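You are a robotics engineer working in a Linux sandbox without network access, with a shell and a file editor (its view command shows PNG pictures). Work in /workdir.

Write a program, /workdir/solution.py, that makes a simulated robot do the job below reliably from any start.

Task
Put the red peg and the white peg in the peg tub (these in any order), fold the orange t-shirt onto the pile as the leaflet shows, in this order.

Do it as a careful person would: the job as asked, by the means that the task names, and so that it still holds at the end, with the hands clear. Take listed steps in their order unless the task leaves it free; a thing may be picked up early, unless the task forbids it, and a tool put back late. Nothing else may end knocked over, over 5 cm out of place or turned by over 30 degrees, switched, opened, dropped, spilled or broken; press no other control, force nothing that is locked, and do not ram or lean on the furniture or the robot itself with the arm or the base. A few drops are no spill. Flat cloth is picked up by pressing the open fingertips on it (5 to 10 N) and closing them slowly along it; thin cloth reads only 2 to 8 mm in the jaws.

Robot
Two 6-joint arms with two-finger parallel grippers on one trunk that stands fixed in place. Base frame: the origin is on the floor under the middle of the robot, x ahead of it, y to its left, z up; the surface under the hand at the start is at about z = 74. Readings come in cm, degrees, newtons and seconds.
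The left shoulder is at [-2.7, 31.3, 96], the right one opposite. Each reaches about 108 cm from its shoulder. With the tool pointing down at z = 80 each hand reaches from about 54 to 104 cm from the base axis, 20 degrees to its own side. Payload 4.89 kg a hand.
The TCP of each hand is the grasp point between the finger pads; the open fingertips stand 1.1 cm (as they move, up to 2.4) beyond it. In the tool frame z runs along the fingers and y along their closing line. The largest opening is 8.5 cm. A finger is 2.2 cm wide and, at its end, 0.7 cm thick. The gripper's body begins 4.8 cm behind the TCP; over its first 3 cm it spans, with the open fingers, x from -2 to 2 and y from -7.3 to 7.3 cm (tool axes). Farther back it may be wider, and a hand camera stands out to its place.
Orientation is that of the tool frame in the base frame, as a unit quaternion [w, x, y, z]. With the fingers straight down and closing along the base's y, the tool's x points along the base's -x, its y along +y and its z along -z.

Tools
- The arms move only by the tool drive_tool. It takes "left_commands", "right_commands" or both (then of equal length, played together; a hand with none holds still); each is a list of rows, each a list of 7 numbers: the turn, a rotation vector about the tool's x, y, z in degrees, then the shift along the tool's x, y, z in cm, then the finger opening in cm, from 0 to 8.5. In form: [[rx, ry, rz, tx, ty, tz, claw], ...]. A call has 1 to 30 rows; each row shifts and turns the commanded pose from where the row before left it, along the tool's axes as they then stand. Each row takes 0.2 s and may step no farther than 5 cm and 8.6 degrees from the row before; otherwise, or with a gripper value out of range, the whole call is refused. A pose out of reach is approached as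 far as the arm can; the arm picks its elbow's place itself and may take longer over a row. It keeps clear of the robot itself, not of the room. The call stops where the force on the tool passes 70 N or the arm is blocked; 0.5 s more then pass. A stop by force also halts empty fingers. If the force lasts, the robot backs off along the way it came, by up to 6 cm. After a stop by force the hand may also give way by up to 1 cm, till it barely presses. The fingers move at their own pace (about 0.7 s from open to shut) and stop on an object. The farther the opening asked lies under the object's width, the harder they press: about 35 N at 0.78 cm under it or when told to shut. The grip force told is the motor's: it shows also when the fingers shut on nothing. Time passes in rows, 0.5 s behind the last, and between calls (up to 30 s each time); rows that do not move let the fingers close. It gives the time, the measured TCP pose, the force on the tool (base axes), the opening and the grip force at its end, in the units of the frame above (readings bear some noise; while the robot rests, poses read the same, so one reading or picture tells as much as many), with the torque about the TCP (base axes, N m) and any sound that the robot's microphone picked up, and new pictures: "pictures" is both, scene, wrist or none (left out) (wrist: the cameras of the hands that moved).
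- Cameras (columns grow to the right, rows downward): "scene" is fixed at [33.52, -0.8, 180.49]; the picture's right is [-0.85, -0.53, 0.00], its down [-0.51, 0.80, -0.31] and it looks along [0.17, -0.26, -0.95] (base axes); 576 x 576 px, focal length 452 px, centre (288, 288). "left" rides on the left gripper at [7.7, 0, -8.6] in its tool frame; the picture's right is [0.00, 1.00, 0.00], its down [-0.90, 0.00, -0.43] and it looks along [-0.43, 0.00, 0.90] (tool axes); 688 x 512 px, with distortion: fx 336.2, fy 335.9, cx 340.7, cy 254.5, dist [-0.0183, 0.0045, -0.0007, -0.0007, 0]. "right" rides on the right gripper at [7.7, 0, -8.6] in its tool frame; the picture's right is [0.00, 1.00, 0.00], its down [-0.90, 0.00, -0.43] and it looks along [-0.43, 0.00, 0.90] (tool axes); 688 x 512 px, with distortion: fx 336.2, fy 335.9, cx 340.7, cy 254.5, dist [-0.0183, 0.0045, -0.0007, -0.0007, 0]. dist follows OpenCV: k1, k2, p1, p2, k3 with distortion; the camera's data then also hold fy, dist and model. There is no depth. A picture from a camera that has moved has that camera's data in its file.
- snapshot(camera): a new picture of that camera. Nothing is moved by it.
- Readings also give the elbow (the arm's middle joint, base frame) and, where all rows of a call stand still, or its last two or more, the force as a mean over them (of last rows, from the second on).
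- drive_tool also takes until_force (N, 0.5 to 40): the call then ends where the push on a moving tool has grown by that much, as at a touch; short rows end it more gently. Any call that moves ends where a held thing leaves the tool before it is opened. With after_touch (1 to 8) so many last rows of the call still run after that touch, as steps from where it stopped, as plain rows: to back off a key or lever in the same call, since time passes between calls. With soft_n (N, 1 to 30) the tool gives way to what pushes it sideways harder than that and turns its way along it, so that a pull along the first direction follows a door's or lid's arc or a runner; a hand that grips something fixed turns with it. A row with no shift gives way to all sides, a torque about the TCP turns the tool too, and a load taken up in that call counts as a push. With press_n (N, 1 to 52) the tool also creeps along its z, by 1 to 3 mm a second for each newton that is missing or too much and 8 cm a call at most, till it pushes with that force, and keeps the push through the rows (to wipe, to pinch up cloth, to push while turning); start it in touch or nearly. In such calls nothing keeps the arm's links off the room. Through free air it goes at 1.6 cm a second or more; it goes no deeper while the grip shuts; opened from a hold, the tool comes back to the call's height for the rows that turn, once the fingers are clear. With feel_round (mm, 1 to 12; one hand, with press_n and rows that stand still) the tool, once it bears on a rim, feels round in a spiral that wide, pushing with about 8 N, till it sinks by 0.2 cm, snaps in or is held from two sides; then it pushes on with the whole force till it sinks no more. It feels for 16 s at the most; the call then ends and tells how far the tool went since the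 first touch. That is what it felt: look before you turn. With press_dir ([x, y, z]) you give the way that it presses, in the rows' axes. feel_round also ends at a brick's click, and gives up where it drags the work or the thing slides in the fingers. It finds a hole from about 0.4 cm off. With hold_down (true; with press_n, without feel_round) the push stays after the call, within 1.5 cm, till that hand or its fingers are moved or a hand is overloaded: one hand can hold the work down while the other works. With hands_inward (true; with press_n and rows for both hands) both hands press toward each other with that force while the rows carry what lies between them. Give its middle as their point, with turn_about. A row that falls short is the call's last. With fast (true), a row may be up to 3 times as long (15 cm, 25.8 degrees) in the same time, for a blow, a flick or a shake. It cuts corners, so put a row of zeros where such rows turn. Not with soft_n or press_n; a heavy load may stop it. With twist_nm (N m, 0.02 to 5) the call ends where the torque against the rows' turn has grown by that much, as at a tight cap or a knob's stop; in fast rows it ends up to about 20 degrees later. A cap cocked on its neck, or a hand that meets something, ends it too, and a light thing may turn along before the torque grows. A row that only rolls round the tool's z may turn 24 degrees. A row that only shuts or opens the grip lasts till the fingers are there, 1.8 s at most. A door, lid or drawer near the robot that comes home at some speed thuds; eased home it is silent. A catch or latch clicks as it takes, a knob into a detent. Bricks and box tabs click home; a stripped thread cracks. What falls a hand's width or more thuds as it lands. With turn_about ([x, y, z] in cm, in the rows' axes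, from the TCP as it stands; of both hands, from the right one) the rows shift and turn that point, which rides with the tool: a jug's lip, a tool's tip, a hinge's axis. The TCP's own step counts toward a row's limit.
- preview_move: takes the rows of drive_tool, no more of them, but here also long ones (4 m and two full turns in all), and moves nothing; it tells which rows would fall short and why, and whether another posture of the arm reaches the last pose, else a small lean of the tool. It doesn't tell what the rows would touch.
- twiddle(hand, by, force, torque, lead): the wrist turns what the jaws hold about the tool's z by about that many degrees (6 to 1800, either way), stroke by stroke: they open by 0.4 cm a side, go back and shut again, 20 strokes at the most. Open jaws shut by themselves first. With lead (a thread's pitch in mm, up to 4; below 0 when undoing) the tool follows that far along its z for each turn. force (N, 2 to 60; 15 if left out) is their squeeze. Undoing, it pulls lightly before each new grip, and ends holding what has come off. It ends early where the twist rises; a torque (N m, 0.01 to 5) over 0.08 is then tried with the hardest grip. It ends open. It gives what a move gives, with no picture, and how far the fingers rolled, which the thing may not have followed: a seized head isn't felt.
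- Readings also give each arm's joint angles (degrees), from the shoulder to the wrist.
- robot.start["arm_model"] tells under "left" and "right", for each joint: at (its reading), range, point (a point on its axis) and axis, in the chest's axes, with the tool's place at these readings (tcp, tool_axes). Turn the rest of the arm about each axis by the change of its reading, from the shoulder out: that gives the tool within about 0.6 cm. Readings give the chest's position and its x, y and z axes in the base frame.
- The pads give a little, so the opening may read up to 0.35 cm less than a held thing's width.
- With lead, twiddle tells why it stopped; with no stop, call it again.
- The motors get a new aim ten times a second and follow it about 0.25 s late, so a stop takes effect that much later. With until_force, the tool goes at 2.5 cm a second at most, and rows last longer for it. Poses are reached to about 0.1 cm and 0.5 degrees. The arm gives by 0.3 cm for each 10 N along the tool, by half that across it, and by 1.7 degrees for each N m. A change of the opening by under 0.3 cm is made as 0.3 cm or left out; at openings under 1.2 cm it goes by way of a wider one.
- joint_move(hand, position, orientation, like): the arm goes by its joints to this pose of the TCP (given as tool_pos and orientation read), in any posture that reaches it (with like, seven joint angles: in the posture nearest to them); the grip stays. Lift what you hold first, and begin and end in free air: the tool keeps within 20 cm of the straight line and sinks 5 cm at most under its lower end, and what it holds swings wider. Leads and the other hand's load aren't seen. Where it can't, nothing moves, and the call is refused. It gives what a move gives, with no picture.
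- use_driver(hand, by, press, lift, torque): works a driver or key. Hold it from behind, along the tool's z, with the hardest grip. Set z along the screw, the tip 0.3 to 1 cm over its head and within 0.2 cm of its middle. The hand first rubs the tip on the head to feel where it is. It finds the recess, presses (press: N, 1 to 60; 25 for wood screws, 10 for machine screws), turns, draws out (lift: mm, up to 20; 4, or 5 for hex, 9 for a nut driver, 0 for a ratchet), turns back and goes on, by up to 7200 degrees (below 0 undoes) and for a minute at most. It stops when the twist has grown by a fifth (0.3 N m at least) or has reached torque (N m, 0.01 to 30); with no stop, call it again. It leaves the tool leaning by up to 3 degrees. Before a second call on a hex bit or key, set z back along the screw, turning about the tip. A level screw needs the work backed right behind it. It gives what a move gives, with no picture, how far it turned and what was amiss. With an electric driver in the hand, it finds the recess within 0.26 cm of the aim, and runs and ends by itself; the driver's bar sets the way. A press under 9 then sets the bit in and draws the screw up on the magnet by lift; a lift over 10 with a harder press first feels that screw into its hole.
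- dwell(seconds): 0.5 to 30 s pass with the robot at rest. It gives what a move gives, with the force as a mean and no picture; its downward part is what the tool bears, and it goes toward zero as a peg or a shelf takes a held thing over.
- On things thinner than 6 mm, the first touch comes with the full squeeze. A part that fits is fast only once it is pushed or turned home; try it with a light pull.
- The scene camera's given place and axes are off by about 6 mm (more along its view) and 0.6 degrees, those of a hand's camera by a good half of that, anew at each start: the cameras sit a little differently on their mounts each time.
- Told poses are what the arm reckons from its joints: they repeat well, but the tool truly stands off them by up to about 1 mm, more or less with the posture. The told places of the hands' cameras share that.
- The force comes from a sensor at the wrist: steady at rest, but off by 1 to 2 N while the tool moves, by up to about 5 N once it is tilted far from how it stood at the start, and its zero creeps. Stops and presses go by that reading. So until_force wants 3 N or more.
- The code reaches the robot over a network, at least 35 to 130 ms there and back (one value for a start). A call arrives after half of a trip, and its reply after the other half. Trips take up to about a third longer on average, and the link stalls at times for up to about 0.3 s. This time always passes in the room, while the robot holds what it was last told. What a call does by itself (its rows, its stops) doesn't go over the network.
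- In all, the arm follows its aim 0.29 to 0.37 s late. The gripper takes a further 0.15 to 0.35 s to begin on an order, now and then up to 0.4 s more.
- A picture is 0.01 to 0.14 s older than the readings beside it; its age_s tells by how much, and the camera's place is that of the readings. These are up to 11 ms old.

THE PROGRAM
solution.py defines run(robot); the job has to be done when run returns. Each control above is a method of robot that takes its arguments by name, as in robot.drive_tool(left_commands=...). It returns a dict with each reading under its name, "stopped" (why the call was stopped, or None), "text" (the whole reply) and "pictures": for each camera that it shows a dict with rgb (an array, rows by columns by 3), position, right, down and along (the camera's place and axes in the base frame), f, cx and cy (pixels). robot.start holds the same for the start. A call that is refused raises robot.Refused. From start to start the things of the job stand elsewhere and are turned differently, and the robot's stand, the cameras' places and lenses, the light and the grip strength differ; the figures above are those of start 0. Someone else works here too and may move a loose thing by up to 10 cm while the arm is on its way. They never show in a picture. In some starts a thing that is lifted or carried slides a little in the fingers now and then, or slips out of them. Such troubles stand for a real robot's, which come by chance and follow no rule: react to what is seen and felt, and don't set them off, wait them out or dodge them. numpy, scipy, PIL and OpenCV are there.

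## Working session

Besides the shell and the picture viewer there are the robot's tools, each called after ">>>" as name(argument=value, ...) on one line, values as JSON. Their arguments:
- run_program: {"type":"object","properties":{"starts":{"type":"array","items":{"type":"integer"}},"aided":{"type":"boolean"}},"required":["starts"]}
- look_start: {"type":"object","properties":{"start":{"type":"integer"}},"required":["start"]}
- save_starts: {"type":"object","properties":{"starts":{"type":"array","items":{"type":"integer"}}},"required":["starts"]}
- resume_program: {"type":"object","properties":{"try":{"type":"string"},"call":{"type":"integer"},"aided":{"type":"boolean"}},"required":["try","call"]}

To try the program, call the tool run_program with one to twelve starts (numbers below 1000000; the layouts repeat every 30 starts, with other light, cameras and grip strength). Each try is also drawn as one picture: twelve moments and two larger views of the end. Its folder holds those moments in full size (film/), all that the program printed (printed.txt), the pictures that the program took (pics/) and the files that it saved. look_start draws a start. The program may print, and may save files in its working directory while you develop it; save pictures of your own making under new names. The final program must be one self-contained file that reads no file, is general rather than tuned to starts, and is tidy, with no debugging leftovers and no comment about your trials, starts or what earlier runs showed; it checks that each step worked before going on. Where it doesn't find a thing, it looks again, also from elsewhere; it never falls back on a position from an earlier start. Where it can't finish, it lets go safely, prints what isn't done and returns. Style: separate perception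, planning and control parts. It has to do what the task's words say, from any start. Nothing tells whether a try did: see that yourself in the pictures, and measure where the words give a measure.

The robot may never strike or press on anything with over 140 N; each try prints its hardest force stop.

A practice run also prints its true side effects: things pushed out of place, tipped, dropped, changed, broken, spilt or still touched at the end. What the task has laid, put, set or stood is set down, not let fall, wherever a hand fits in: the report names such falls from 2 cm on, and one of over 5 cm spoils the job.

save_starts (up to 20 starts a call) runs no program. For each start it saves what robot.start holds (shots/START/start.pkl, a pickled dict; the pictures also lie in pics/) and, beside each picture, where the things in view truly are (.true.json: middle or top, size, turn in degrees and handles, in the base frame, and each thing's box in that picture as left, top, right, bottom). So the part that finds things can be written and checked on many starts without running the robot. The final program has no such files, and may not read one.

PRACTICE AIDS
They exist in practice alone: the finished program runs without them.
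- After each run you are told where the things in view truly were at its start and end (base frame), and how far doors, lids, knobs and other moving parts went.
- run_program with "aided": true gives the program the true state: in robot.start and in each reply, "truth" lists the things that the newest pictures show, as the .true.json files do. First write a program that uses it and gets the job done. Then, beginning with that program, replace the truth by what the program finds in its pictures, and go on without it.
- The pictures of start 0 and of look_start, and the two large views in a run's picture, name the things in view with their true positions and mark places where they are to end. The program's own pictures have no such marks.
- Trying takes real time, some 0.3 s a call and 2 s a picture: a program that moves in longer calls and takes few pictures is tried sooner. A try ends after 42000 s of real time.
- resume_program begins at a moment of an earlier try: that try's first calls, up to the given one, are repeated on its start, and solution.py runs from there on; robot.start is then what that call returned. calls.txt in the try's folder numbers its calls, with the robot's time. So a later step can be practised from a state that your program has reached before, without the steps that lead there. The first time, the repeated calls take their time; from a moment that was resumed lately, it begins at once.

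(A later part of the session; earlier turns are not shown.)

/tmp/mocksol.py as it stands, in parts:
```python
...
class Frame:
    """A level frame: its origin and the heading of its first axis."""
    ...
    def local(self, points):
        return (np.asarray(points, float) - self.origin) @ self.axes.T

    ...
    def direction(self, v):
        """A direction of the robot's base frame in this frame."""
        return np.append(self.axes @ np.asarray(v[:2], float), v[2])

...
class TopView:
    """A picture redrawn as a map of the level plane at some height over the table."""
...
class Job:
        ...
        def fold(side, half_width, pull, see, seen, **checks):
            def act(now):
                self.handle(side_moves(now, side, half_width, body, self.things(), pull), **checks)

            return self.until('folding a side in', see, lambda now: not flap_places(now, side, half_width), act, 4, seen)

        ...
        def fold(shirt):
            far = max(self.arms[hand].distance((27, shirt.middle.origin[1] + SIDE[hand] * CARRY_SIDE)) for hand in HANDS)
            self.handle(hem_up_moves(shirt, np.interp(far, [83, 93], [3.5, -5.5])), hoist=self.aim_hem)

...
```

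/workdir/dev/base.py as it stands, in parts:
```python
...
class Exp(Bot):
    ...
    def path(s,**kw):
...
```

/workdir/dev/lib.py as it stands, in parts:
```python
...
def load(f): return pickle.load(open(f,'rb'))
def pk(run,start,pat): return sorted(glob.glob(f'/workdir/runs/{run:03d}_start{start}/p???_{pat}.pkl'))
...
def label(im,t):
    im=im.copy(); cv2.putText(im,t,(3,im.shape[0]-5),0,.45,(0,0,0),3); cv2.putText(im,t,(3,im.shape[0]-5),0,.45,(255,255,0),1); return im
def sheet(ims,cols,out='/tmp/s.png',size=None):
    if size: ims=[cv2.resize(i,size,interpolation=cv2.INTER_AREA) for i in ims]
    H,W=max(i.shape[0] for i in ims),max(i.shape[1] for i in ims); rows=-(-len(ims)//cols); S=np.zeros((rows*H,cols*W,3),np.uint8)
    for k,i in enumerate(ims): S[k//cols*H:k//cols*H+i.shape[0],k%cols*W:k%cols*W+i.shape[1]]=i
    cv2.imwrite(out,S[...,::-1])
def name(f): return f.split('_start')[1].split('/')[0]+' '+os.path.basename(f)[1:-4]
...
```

View /tmp/s.png

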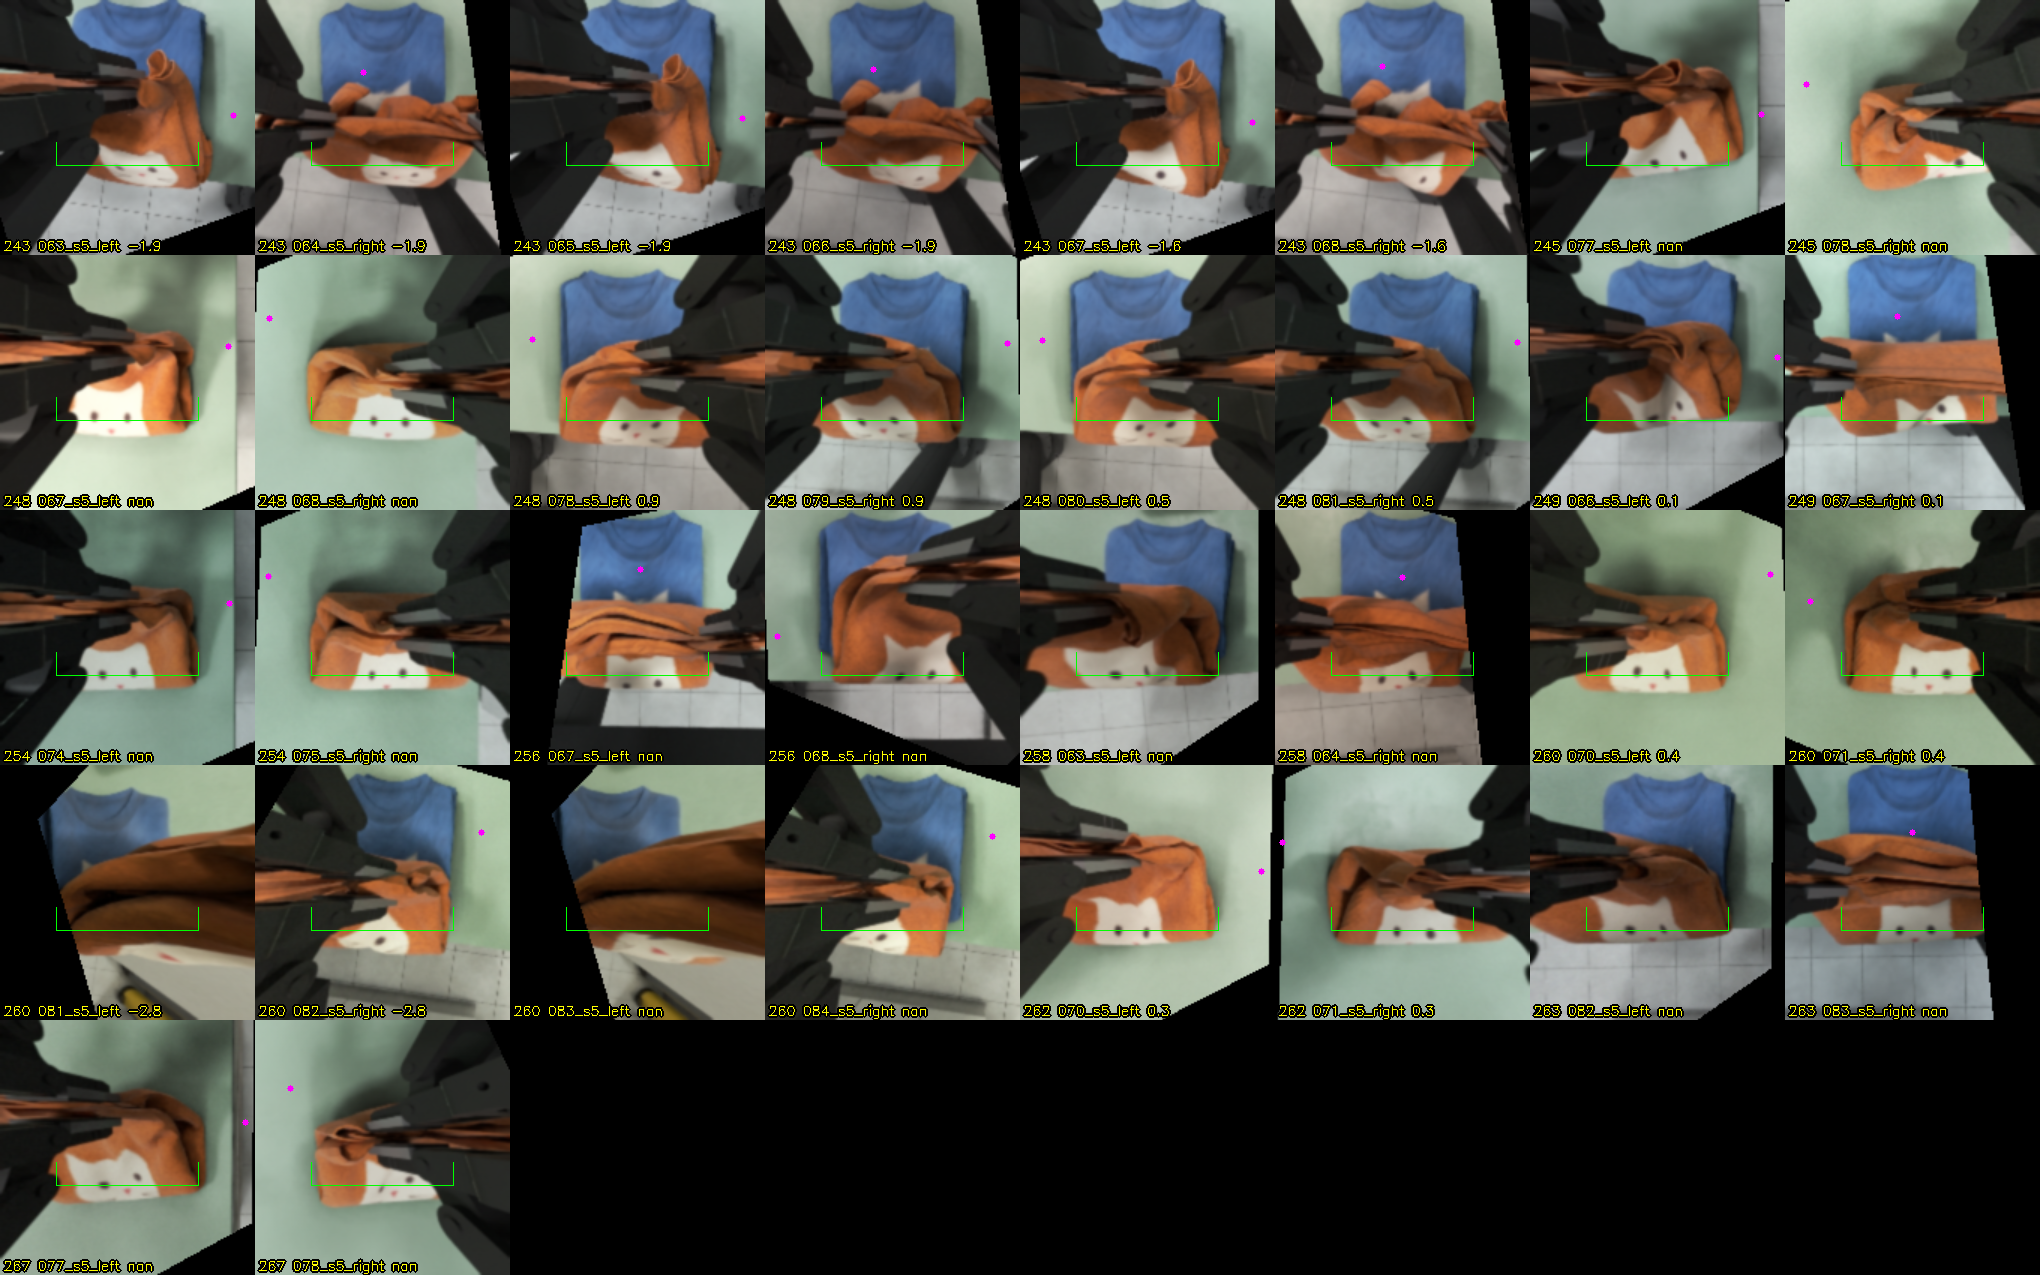

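```bash
cd /workdir; for s in 243 245 262 248; do echo "=== $s"; sed -n '/^MEAS s5/,$p' runs/016_start$s/log.txt | grep -v "picture\|truth\|plan s5\|^     " | sed 's/real=[0-9]* //' | cut -c1-215 | head -32; done
```

```text
=== 243
MEAS s5 up False floor 0.0 at [8.0, 12.2] 4.4 off goal [2.0, -0.3] 6.4 len 23.0 tips [[21.9, 6.8], [21.3, -5.4]] 
  t=295.0 n=26   l:[16.2, 19.7, 7.4, -85.7, -16.3, 7.1] w=7.24 F=[-1.1, 0.5, 0.7] r:[16.7, 7.5, 7.6, -85.6, -18.6, 30.9] w=6.67 F=[0.9, 0.9, 0.4]
  t=296.3 n=3   l:[16.0, 19.6, 1.4, -85.7, -16.5, 2.7] w=7.24 F=[-0.1, 0.3, 0.6] r:[16.7, 7.4, 1.4, -85.5, -18.2, 30.7] w=6.67 F=[0.6, 0.7, -0.5]
  t=301.1 n=20 {'press_n': 12}  l:[12.4, 19.4, 0.5, -85.5, -16.4, 3.1] w=0.41 F=[0.6, -1.2, 11.4] r:[13.2, 7.6, 0.2, -85.6, -18.6, 31.5] w=0.41 F=[5.2, -0.3, 15.6]
   LEFT BEHIND 0.2
   LEFT BEHIND 0.2
  t=308.1 n=30   l:[-1.6, -8.6, 22.6, 36.5, 10.9, 0.9] w=0.41 F=[0.6, -0.1, -1.0] r:[7.9, -1.4, 22.2, 36.5, -20.4, -9.4] w=0.35 F=[-0.5, 0.4, -0.5]
  t=311.2 n=12   l:[4.5, -19.6, 22.7, 97.4, 11.2, -1.3] w=0.41 F=[0.7, 1.0, -0.6] r:[2.8, -7.5, 22.2, 97.5, -11.3, -27.9] w=0.32 F=[-0.6, -1.5, 0.2]
  t=313.6 n=6   l:[13.2, -18.6, 13.9, 97.7, 10.7, -0.5] w=0.41 F=[0.8, 0.8, -0.7] r:[11.7, -6.5, 14.0, 97.7, -14.5, -24.8] w=0.32 F=[-1.6, -1.5, 0.0]
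FOLD [3.8, -13.0] 7.6 offset -1.9 each [np.float64(-3.1), np.float64(-0.8)]
  t=315.8 n=6   l:[4.7, -19.7, 23.0, 97.7, 10.8, -0.6] w=0.41 F=[0.3, 0.7, -0.7] r:[3.0, -7.6, 23.0, 97.4, -11.5, -27.0] w=0.32 F=[-0.5, -1.5, 0.3]
  t=317.1 n=3   l:[4.6, -19.8, 22.0, 97.6, 11.1, -0.7] w=0.41 F=[0.8, 0.7, 0.0] r:[3.1, -7.7, 23.7, 97.5, -11.1, -26.7] w=0.32 F=[-1.1, -1.3, -0.4]
  t=319.1 n=6   l:[12.8, -18.7, 13.4, 97.5, 11.0, -0.8] w=0.41 F=[1.0, 1.2, 0.1] r:[12.0, -6.5, 14.3, 97.9, -14.6, -25.3] w=0.32 F=[-1.1, -1.3, -0.4]
FOLD [3.8, -13.0] 7.6 offset -1.9 each [nan, np.float64(-0.6)]
  t=321.2 n=6   l:[4.6, -19.8, 22.0, 97.6, 10.8, -0.4] w=0.41 F=[1.0, 0.9, -0.3] r:[3.0, -7.6, 23.8, 97.3, -11.4, -26.6] w=0.32 F=[-0.9, -1.5, -0.6]
  t=322.5 n=3   l:[4.8, -19.7, 21.0, 97.4, 11.2, -0.5] w=0.41 F=[0.8, 1.3, 0.3] r:[3.1, -7.7, 24.5, 97.8, -11.2, -26.8] w=0.32 F=[-1.0, -2.5, -0.1]
  t=324.6 n=7   l:[12.3, -18.7, 12.8, 97.8, 11.0, -0.9] w=0.41 F=[1.1, 1.1, -0.1] r:[12.4, -6.5, 14.8, 97.3, -14.6, -25.6] w=0.32 F=[-1.8, -1.6, 0.5]
FOLD [3.8, -13.0] 7.6 offset -1.6 each [nan, np.float64(0.2)]
  t=326.9 n=7   l:[4.6, -19.7, 21.0, 97.6, 11.1, -0.5] w=0.41 F=[1.1, 1.1, -0.2] r:[3.0, -7.7, 24.4, 97.7, -11.3, -26.5] w=0.32 F=[-1.0, -2.1, 0.0]
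  t=328.2 n=3   l:[4.8, -19.7, 20.0, 97.5, 10.8, -0.8] w=0.41 F=[2.2, 2.7, 1.6] r:[3.1, -7.7, 25.0, 97.7, -11.2, -26.6] w=0.32 F=[-2.4, -2.9, -1.2]
  t=330.4 n=7   l:[11.9, -18.8, 12.4, 97.6, 11.0, -0.4] w=0.41 F=[0.9, 1.2, 0.4] r:[12.6, -6.4, 15.1, 97.5, -14.8, -25.7] w=0.32 F=[-2.0, -1.9, -0.1]
  t=332.1 n=5   l:[17.8, -18.0, 5.6, 97.6, 10.9, -0.4] w=0.41 F=[2.8, 2.7, 1.0] r:[20.4, -5.4, 6.1, 97.7, -16.6, -23.7] w=0.32 F=[-4.2, -1.9, 0.4]
  t=334.3 n=2   l:[17.8, -18.0, 5.6, 97.6, 10.8, -0.5] w=2.48 F=[0.6, 0.2, 0.3] r:[20.5, -5.4, 6.1, 97.7, -16.5, -23.8] w=2.51 F=[-0.3, -0.3, 0.5]
  t=336.0 n=5   l:[22.4, -17.4, 5.9, 97.6, 10.9, -0.1] w=2.48 F=[0.0, 0.1, -0.2] r:[26.5, -4.5, 6.5, 97.3, -18.5, -22.3] w=2.51 F=[-0.5, -0.7, 1.0]
  t=337.7 n=2   l:[22.4, -17.4, 5.9, 97.6, 11.0, -0.1] w=3.59 F=[0.3, 0.0, -0.4] r:[26.5, -4.5, 6.5, 97.3, -18.5, -22.3] w=3.65 F=[-0.3, 0.1, 1.2]
  t=338.8 n=2   l:[22.4, -17.4, 12.9, 97.6, 11.0, -0.1] w=3.59 F=[0.2, -0.5, -0.1] r:[26.5, -4.4, 13.4, 97.4, -18.5, -22.2] w=3.65 F=[-0.7, -0.2, 0.5]
  t=346.0 n=28   l:[-56.5, 36.1, 37.9, 85.2, 0.2, 0.3] w=3.59 F=[-0.2, -0.2, 0.2] r:[17.1, -6.2, 38.4, 75.0, -2.7, -9.7] w=8.53 F=[0.5, -0.1, 0.4]
MEAS s5 up True floor 4.2 at [11.8, -11.5] 6.4 off goal [-3.8, 0.4] -1.2 len 22.6 tips [[22.3, 7.3], [21.2, -4.9]] misfit 5.3 ['its edges are off those of the pile'] 
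   plan s6 2.5 cost 5.3 pen 0 {'l': [19.2, -3.4, 6.4], 'r': [20.0, -15.5, 6.4]} to [15.6, -11.4, 7.6] 1.7s
   plan s6 2.5 cost 5.3 pen 0 {'l': [19.2, -3.4, 6.4], 'r': [20.0, -15.5, 6.4]} to [15.6, -11.4, 7.6] 1.7s
  t=355.1 n=24   l:[19.0, -3.5, 11.0, -83.6, -6.0, -0.7] w=7.91 F=[-0.6, 0.6, 1.4] r:[19.9, -15.6, 10.9, 96.1, -7.0, 7.1] w=6.72 F=[0.3, 0.2, 0.4]
  t=356.2 n=2   l:[19.2, -3.4, 5.0, -83.6, -6.0, -0.7] w=7.91 F=[-0.3, 0.4, 0.8] r:[20.0, -15.5, 4.9, 96.6, -6.9, 7.4] w=6.72 F=[0.1, 0.7, 0.4]
=== 245
MEAS s5 up False floor 0.0 at [13.4, 26.0] 1.3 off goal [1.2, -0.5] 0.8 len 22.3 tips [[22.2, 6.2], [21.6, -6.0]] 
  t=321.6 n=24   l:[21.8, 32.2, 7.6, -88.7, -15.7, -4.6] w=7.33 F=[-0.3, -0.4, 0.4] r:[21.7, 20.3, 7.6, 91.3, -16.1, 3.6] w=6.72 F=[0.7, 0.2, 0.0]
  t=322.8 n=2   l:[21.7, 32.3, 1.5, -88.6, -15.8, -4.7] w=7.33 F=[-1.5, -0.3, 0.8] r:[21.7, 20.1, 1.3, 91.3, -16.1, 3.6] w=6.72 F=[-1.2, 0.5, -0.1]
  t=327.8 n=20 {'press_n': 12}  l:[18.0, 32.2, 0.6, -88.4, -16.0, -4.4] w=0.91 F=[-3.3, -0.7, 15.0] r:[18.4, 20.1, 0.6, 91.3, -16.0, 3.7] w=0.48 F=[2.0, 0.9, 10.0]
   LEFT BEHIND 0.0
   LEFT BEHIND 1.9
  t=330.8 n=2   r:[18.3, 20.1, 0.8, 91.3, -16.0, 3.7] w=2.43 F=[-0.6, 0.5, 0.5]
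  t=331.8 n=1   r:[18.2, 20.0, 2.9, 91.3, -15.9, 3.8] w=2.48 F=[-0.4, -0.1, -0.3]
  t=333.6 n=2   r:[21.8, 20.2, 7.4, 91.4, -16.1, 3.5] w=6.69 F=[-0.4, -0.4, -0.6]
  t=334.8 n=2   r:[21.7, 20.1, 1.4, 91.4, -16.3, 3.5] w=6.69 F=[0.5, 0.3, 0.3]
  t=339.4 n=19 {'press_n': 15}  r:[18.5, 20.1, 0.5, 91.0, -15.6, 3.8] w=0.77 F=[3.9, 0.1, 14.1]
   LEFT BEHIND 0.0
  t=345.4 n=25   l:[7.8, 34.0, 19.4, -0.1, 1.5, -11.0] w=0.8 F=[-0.7, -0.3, -0.9] r:[19.9, 33.9, 19.1, 180.1, -3.1, 10.7] w=0.48 F=[1.0, -0.6, -1.4]
  t=348.5 n=7   l:[7.8, 25.3, 10.0, 0.1, -0.1, -10.7] w=0.8 F=[0.2, 0.9, 0.0] r:[20.1, 25.3, 10.0, 179.9, -1.8, 10.8] w=0.48 F=[0.9, 0.6, -0.5]
FOLD [14.0, 34.0] -90.0 offset nan each [nan, nan]
  t=350.3 n=4   l:[7.9, 17.9, 1.8, -0.1, -1.3, -11.0] w=0.8 F=[-0.9, 1.6, 4.0] r:[20.0, 17.9, 1.7, 180.3, -1.3, 10.9] w=0.48 F=[1.1, 1.0, 0.9]
  t=353.3 n=2   l:[7.9, 17.9, 1.8, -0.1, -1.3, -11.1] w=2.53 F=[-0.6, -0.9, 0.3] r:[20.0, 17.8, 1.6, 180.3, -1.3, 10.9] w=2.48 F=[1.4, -0.5, -0.8]
  t=354.9 n=4   l:[7.7, 12.4, 1.9, 0.0, -2.1, -10.8] w=2.53 F=[-0.5, -0.3, -0.7] r:[20.0, 12.5, 2.0, 180.0, -0.1, 11.3] w=2.48 F=[0.6, 0.2, -0.3]
  t=357.0 n=2   l:[7.7, 12.4, 1.9, 0.0, -2.1, -10.9] w=3.65 F=[-0.3, -0.8, -0.5] r:[20.0, 12.5, 2.0, 180.0, -0.1, 11.3] w=3.55 F=[0.9, 0.4, -0.3]
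  t=358.2 n=2   l:[7.7, 12.4, 8.9, 0.0, -2.0, -10.9] w=3.65 F=[-0.9, -0.1, -0.7] r:[20.0, 12.5, 9.0, 180.0, -0.1, 11.3] w=3.55 F=[0.8, 0.6, -1.8]
  t=365.4 n=30   l:[16.6, 19.7, 31.8, -27.5, -0.2, -0.2] w=8.51 F=[0.5, -0.3, -1.5] r:[-0.6, -50.0, 35.2, 346.7, 0.2, -0.0] w=3.55 F=[-0.2, 1.1, -0.8]
  t=367.0 n=4   l:[18.6, 19.3, 34.1, -30.5, -8.6, 5.1] w=8.51 F=[-0.4, 0.1, 0.1] r:[-4.9, -60.7, 38.3, -39.9, 0.0, -0.3] w=3.55 F=[-0.4, 0.5, -1.3]
MEAS s5 up True floor 0.0 at [12.7, 17.7] -76.9 off goal [4.3, -1.3] 13.1 len 20.8 tips [[20.6, 5.8], [20.6, -6.4]] 
  t=376.3 n=25   l:[20.1, 11.3, 7.4, -167.0, -11.3, 14.0] w=6.72 F=[0.8, 0.9, -0.4] r:[8.5, 8.5, 7.4, 12.9, 4.3, 17.3] w=6.75 F=[1.8, 0.2, -1.2]
  t=377.5 n=2   l:[20.1, 11.3, 1.4, -167.0, -11.8, 13.7] w=6.72 F=[0.5, 0.3, -1.1] r:[8.2, 8.6, 1.4, 12.9, 4.3, 17.3] w=6.75 F=[1.1, -0.1, -0.7]
  t=382.2 n=19 {'press_n': 12}  l:[19.4, 14.5, 0.3, -166.9, -11.4, 13.6] w=0.77 F=[0.0, -2.8, 12.2] r:[7.5, 11.9, 0.6, 13.0, 4.5, 17.8] w=0.77 F=[2.8, -1.6, 10.6]
  t=385.7 n=2   l:[19.4, 14.4, 0.6, -166.9, -11.4, 13.6] w=3.6 F=[0.6, 0.7, 0.4] r:[7.5, 11.9, 1.0, 13.1, 4.4, 17.9] w=3.65 F=[1.0, 0.7, -1.9]
CAPPED
END
=== 262
MEAS s5 up False floor 0.0 at [16.4, 25.0] 1.3 off goal [1.3, -0.2] -0.8 len 22.4 tips [[22.3, 6.0], [22.1, -6.2]] 
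  t=293.2 n=21   l:[25.1, 31.4, 7.0, -88.6, -15.9, -4.3] w=6.92 F=[0.9, -2.1, -0.3] r:[25.1, 19.0, 7.4, 91.2, -16.2, 3.8] w=6.73 F=[0.6, 0.7, 0.0]
  t=294.2 n=2   l:[25.0, 31.1, 1.5, -88.6, -16.0, -4.2] w=6.92 F=[1.0, -2.2, 0.1] r:[25.1, 19.0, 1.4, 91.2, -15.9, 3.5] w=6.73 F=[-0.1, 0.4, -0.3]
  t=299.7 n=20 {'press_n': 12}  l:[21.6, 31.0, 0.5, -88.9, -15.9, -4.2] w=0.8 F=[2.4, -3.3, 11.0] r:[22.0, 18.9, 0.6, 91.0, -15.6, 3.7] w=0.8 F=[2.2, 0.3, 11.9]
   LEFT BEHIND 0.0
   LEFT BEHIND 0.0
  t=305.6 n=25   l:[31.9, 18.0, 19.9, -179.7, -8.2, 7.7] w=0.72 F=[-0.3, -1.5, -0.2] r:[19.9, 18.0, 20.0, 0.6, 10.3, -15.8] w=0.68 F=[-0.3, -0.4, -1.1]
  t=308.1 n=8   l:[32.0, 27.2, 10.2, -180.3, -8.5, 7.1] w=0.72 F=[-0.2, -1.8, 0.0] r:[19.7, 27.0, 10.1, -0.1, 12.0, -14.8] w=0.68 F=[0.6, 0.0, -0.5]
FOLD [26.0, 18.0] 90.0 offset 0.3 each [np.float64(0.6), np.float64(0.1)]
  t=309.8 n=4   l:[32.1, 34.4, 1.8, -179.9, -9.0, 6.0] w=0.72 F=[0.1, -2.1, 1.6] r:[19.9, 34.5, 1.8, 0.0, 13.6, -13.6] w=0.68 F=[0.5, -0.1, 0.3]
  t=311.2 n=2   l:[32.1, 34.4, 1.7, -179.9, -9.0, 6.0] w=2.53 F=[0.3, -1.9, -0.1] r:[19.9, 34.5, 1.8, 0.0, 13.6, -13.6] w=2.49 F=[0.1, 0.2, -0.8]
  t=312.7 n=4   l:[32.0, 40.0, 2.0, -179.9, -9.6, 5.6] w=2.53 F=[0.6, -3.1, 0.2] r:[19.9, 40.0, 2.0, 0.0, 14.3, -12.3] w=2.49 F=[0.2, 0.1, -0.3]
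  t=314.4 n=2   l:[32.0, 40.0, 2.0, -180.0, -9.8, 5.3] w=3.65 F=[0.5, -2.3, 0.2] r:[19.8, 40.0, 2.0, 0.0, 14.4, -12.2] w=3.59 F=[0.4, 0.2, -0.2]
  t=315.4 n=2   l:[32.1, 39.9, 9.1, -180.0, -9.8, 5.3] w=3.65 F=[0.5, -1.8, -0.3] r:[19.8, 40.0, 9.0, 0.0, 14.3, -12.2] w=3.59 F=[0.0, 0.0, -0.9]
  t=322.6 n=30   l:[14.5, 106.2, 38.2, -320.0, 0.1, -0.1] w=3.65 F=[0.5, -0.5, -0.2] r:[30.1, 33.5, 34.0, 38.8, -7.4, -6.4] w=8.51 F=[0.2, 0.7, -0.3]
MEAS s5 up True floor 0.0 at [26.1, 33.9] 93.1 off goal [3.9, -0.1] 3.1 len 20.6 tips [[20.5, 7.0], [19.9, -5.2]] 
  t=333.5 n=27   l:[18.8, 41.3, 7.2, 3.2, 8.8, -15.2] w=7.32 F=[0.5, 0.0, 0.4] r:[30.8, 41.4, 7.5, 183.3, -11.5, -16.8] w=6.73 F=[0.0, 1.4, -0.6]
  t=334.6 n=2   l:[18.7, 41.1, 1.5, 3.2, 9.0, -15.7] w=7.32 F=[1.0, -0.4, 0.5] r:[30.9, 41.4, 1.4, 183.1, -10.8, -16.7] w=6.73 F=[-0.1, 0.9, -0.3]
  t=339.4 n=20 {'press_n': 12}  l:[18.9, 37.5, 0.4, 3.4, 9.1, -15.7] w=0.97 F=[1.8, 2.6, 12.6] r:[31.2, 38.2, 0.6, 183.0, -10.7, -16.8] w=0.8 F=[-1.1, 3.8, 11.2]
   LEFT BEHIND 0.0
   LEFT BEHIND 0.0
  t=346.4 n=30   l:[5.6, -3.4, 21.0, -88.0, -7.1, -8.5] w=0.84 F=[0.2, -1.9, -0.2] r:[6.4, -15.7, 20.8, 92.3, -0.1, 0.2] w=0.68 F=[0.2, 1.8, 0.1]
  t=348.3 n=6   l:[13.9, -3.0, 13.1, -87.7, -5.9, -9.1] w=0.84 F=[0.6, -1.1, -0.5] r:[14.2, -15.2, 13.0, 92.5, -0.3, -0.0] w=0.68 F=[-0.4, 1.3, 0.2]
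  t=349.9 n=2   l:[13.8, -3.0, 13.0, -87.7, -5.7, -9.1] w=3.65 F=[0.8, -0.6, -0.4] r:[14.3, -15.2, 13.1, 92.4, -0.1, 0.1] w=3.55 F=[0.0, 0.7, 0.1]
CAPPED
END
=== 248
MEAS s5 up False floor 0.0 at [14.5, 24.8] -2.5 off goal [0.3, 0.3] -1.2 len 23.6 tips [[23.4, 5.8], [23.2, -6.4]] 
  t=286.1 n=24   l:[24.0, 30.5, 7.4, -92.5, -16.2, -2.8] w=6.91 F=[0.9, -0.1, 0.6] r:[23.2, 17.8, 7.3, 87.5, -15.8, 4.7] w=6.72 F=[1.1, 0.6, -0.4]
  t=287.3 n=2   l:[23.9, 30.2, 1.5, -92.7, -16.3, -3.3] w=6.91 F=[0.9, 0.6, 0.8] r:[23.3, 18.0, 1.4, 87.5, -15.9, 4.7] w=6.72 F=[1.0, 0.5, -0.1]
  t=292.8 n=20 {'press_n': 12}  l:[20.7, 30.4, 0.6, -92.6, -15.7, -3.5] w=0.84 F=[3.3, 0.6, 11.0] r:[19.9, 18.2, 0.4, 87.4, -16.0, 4.9] w=1.19 F=[-1.8, 1.1, 16.1]
   LEFT BEHIND 0.0
   LEFT BEHIND 0.0
  t=298.8 n=25   l:[8.2, 34.6, 21.2, -0.2, -0.3, 0.0] w=0.73 F=[0.4, 0.4, 0.2] r:[20.3, 34.6, 20.6, 180.0, -6.6, 20.5] w=0.76 F=[1.3, 0.4, 1.1]
  t=301.1 n=8   l:[8.2, 24.9, 10.9, 0.1, -0.0, 0.1] w=0.73 F=[0.3, 1.0, 0.3] r:[20.4, 24.9, 10.9, 180.1, -5.3, 21.6] w=0.76 F=[1.6, 0.7, 0.4]
FOLD [14.0, 34.6] -90.0 offset nan each [nan, nan]
  t=302.9 n=5   l:[8.2, 16.9, 1.9, 0.2, 0.2, 0.2] w=0.73 F=[0.5, 1.9, 2.9] r:[20.4, 17.0, 1.8, 180.1, -3.5, 21.6] w=0.76 F=[1.1, 1.1, 2.8]
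  t=304.4 n=2   l:[8.2, 17.0, 1.7, 0.2, 0.1, -0.3] w=2.51 F=[0.3, 0.0, 1.2] r:[20.4, 17.0, 1.7, 180.0, -3.6, 21.6] w=2.48 F=[1.3, 0.7, 1.3]
  t=305.8 n=4   l:[8.2, 11.5, 1.9, -0.3, -0.3, 0.3] w=2.51 F=[0.3, 1.1, 0.3] r:[20.4, 11.4, 2.0, 180.1, -2.3, 21.8] w=2.48 F=[1.5, 0.7, 0.6]
  t=307.5 n=2   l:[8.1, 11.5, 2.0, -0.3, -0.3, 0.3] w=3.65 F=[0.3, 1.2, 0.3] r:[20.4, 11.4, 2.0, 180.1, -2.3, 21.8] w=3.56 F=[0.7, 0.2, 1.3]
  t=309.4 n=2   l:[8.2, 11.5, 8.8, -0.3, -0.3, 0.3] w=3.65 F=[0.5, 0.7, 0.1] r:[20.4, 11.4, 9.0, 180.1, -2.3, 21.9] w=3.56 F=[0.9, 0.0, 0.3]
  t=316.6 n=30   l:[16.7, 19.7, 31.8, -26.0, 0.1, -0.2] w=8.53 F=[0.0, 1.1, 0.3] r:[3.1, -54.6, 34.9, 346.7, 0.1, -0.0] w=3.56 F=[0.9, 0.6, -0.7]
  t=318.9 n=4   l:[18.5, 19.6, 34.3, -28.5, -8.6, 4.9] w=8.53 F=[0.7, 0.7, 0.0] r:[-0.5, -66.0, 37.9, -40.2, -0.2, 0.1] w=3.56 F=[0.8, 0.3, 0.4]
MEAS s5 up True floor 0.0 at [14.1, 22.7] -94.0 off goal [-0.7, 0.1] -4.0 len 22.2 tips [[21.4, 6.0], [22.1, -6.2]] 
  t=330.0 n=30   l:[19.4, 14.1, 7.4, -184.0, -11.0, 16.5] w=6.72 F=[0.3, 1.2, 0.9] r:[7.3, 14.8, 7.4, -3.7, 13.3, 15.2] w=7.37 F=[0.9, 0.5, 1.0]
  t=331.9 n=2   l:[19.6, 14.2, 1.4, -183.8, -10.8, 17.0] w=6.72 F=[0.4, 1.0, 0.2] r:[7.4, 14.7, 1.5, -4.3, 13.4, 14.9] w=7.37 F=[0.4, -0.6, 1.1]
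  t=337.4 n=20 {'press_n': 12}  l:[19.9, 17.5, 0.5, -183.8, -10.5, 17.0] w=0.92 F=[-0.5, -1.8, 13.5] r:[7.8, 18.4, 0.5, -4.3, 13.6, 15.5] w=0.81 F=[2.2, -3.2, 12.4]
   LEFT BEHIND 0.0
   LEFT BEHIND 0.0
  t=343.8 n=27   l:[5.1, -4.2, 22.5, -86.3, -11.4, -1.8] w=0.76 F=[-0.1, 0.0, 0.6] r:[5.8, -16.3, 22.8, 93.9, -8.7, 6.9] w=0.68 F=[0.6, 0.8, -0.3]
  t=345.6 n=6   l:[13.7, -3.7, 14.2, -86.0, -10.6, -2.4] w=0.76 F=[0.4, 0.5, 0.9] r:[14.6, -15.9, 14.0, 94.0, -8.1, 7.3] w=0.68 F=[0.4, 0.3, 0.6]
FOLD [5.4, -10.3] 3.9 offset 0.9 each [np.float64(1.1), np.float64(0.9)]
  t=347.8 n=6   l:[5.0, -4.4, 23.0, -85.8, -10.7, -2.3] w=0.76 F=[0.4, 0.7, 0.2] r:[5.8, -16.6, 23.0, 93.8, -8.1, 7.3] w=0.68 F=[0.7, 1.7, 0.4]
  t=349.1 n=3   l:[5.0, -4.4, 22.6, -86.3, -10.8, -1.6] w=0.76 F=[0.3, -0.2, 0.4] r:[5.9, -16.6, 23.4, 94.2, -8.7, 7.3] w=0.68 F=[0.9, 1.0, -0.6]
  t=350.9 n=6   l:[13.5, -3.8, 13.9, -85.8, -10.9, -2.7] w=0.76 F=[0.3, 0.3, 1.1] r:[14.7, -15.9, 14.3, 94.2, -8.0, 7.3] w=0.68 F=[0.3, 0.7, 0.3]
FOLD [5.4, -10.3] 3.9 offset 0.5 each [np.float64(0.6), np.float64(0.7)]
  t=352.6 n=4   l:[20.5, -3.2, 5.9, -86.2, -10.5, -3.1] w=0.76 F=[0.2, -0.2, 2.1] r:[22.0, -15.5, 6.0, 93.7, -7.8, 7.8] w=0.68 F=[-0.4, 1.0, 1.3]
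  t=354.1 n=2   l:[20.6, -3.2, 5.8, -86.2, -10.4, -3.6] w=2.57 F=[0.6, 0.1, 0.8] r:[22.0, -15.5, 6.0, 93.7, -7.8, 8.0] w=2.48 F=[1.6, -0.2, 0.2]
  t=355.5 n=4   l:[25.8, -3.0, 6.3, -86.2, -10.4, -3.6] w=2.57 F=[0.1, 1.0, 1.0] r:[27.6, -15.1, 6.2, 93.7, -7.9, 7.9] w=2.48 F=[0.5, 1.6, 0.2]
```

```bash
cd /workdir; cat > /tmp/t3.py <<'E'
from lib import *
D=pickle.load(open('/tmp/fold.pkl','rb')); ims=[]
def ortho(f,F,h,c=(11,0),half=19):
    p=load(f); T=p['truth'].get('orange t-shirt'); p=dict(p,on_hand=False,position=np.append(F.local(p['position'][:2]),p['position'][2]),**{k:F.direction(p[k]) for k in ('right','down','along')})
    v=TopView(p,c,half,h); im=cv2.resize(np.uint8(v.rgb*v.seen[...,None]*255),None,fx=1.7,fy=1.7)
    P=lambda q:(int((c[1]+half-q[1])*8.5),int((c[0]+half-q[0])*8.5))
    cv2.rectangle(im,P((0.8,9.45)),P((23.5,-9.45)),(0,255,0),1)
    return label(im,name(f)+(f" z{T['top_z']}" if T else ''))
seen=set()
for s,fs,o,a,floor in D[::-1]:
    if (s,floor) in seen: continue
    seen.add((s,floor)); n=int(os.path.basename(fs[1])[1:4]); F=Frame(o,a)
    nxt=[f for f in pk(16,s,'s5*') if n<int(os.path.basename(f)[1:4])<=n+3]
    if len(nxt)==3: ims=[ortho(f,F,floor+1.3) for f in nxt]+ims
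sheet(ims,6)
E
dev/py /tmp/t3.py
```

```text
(no output)
```

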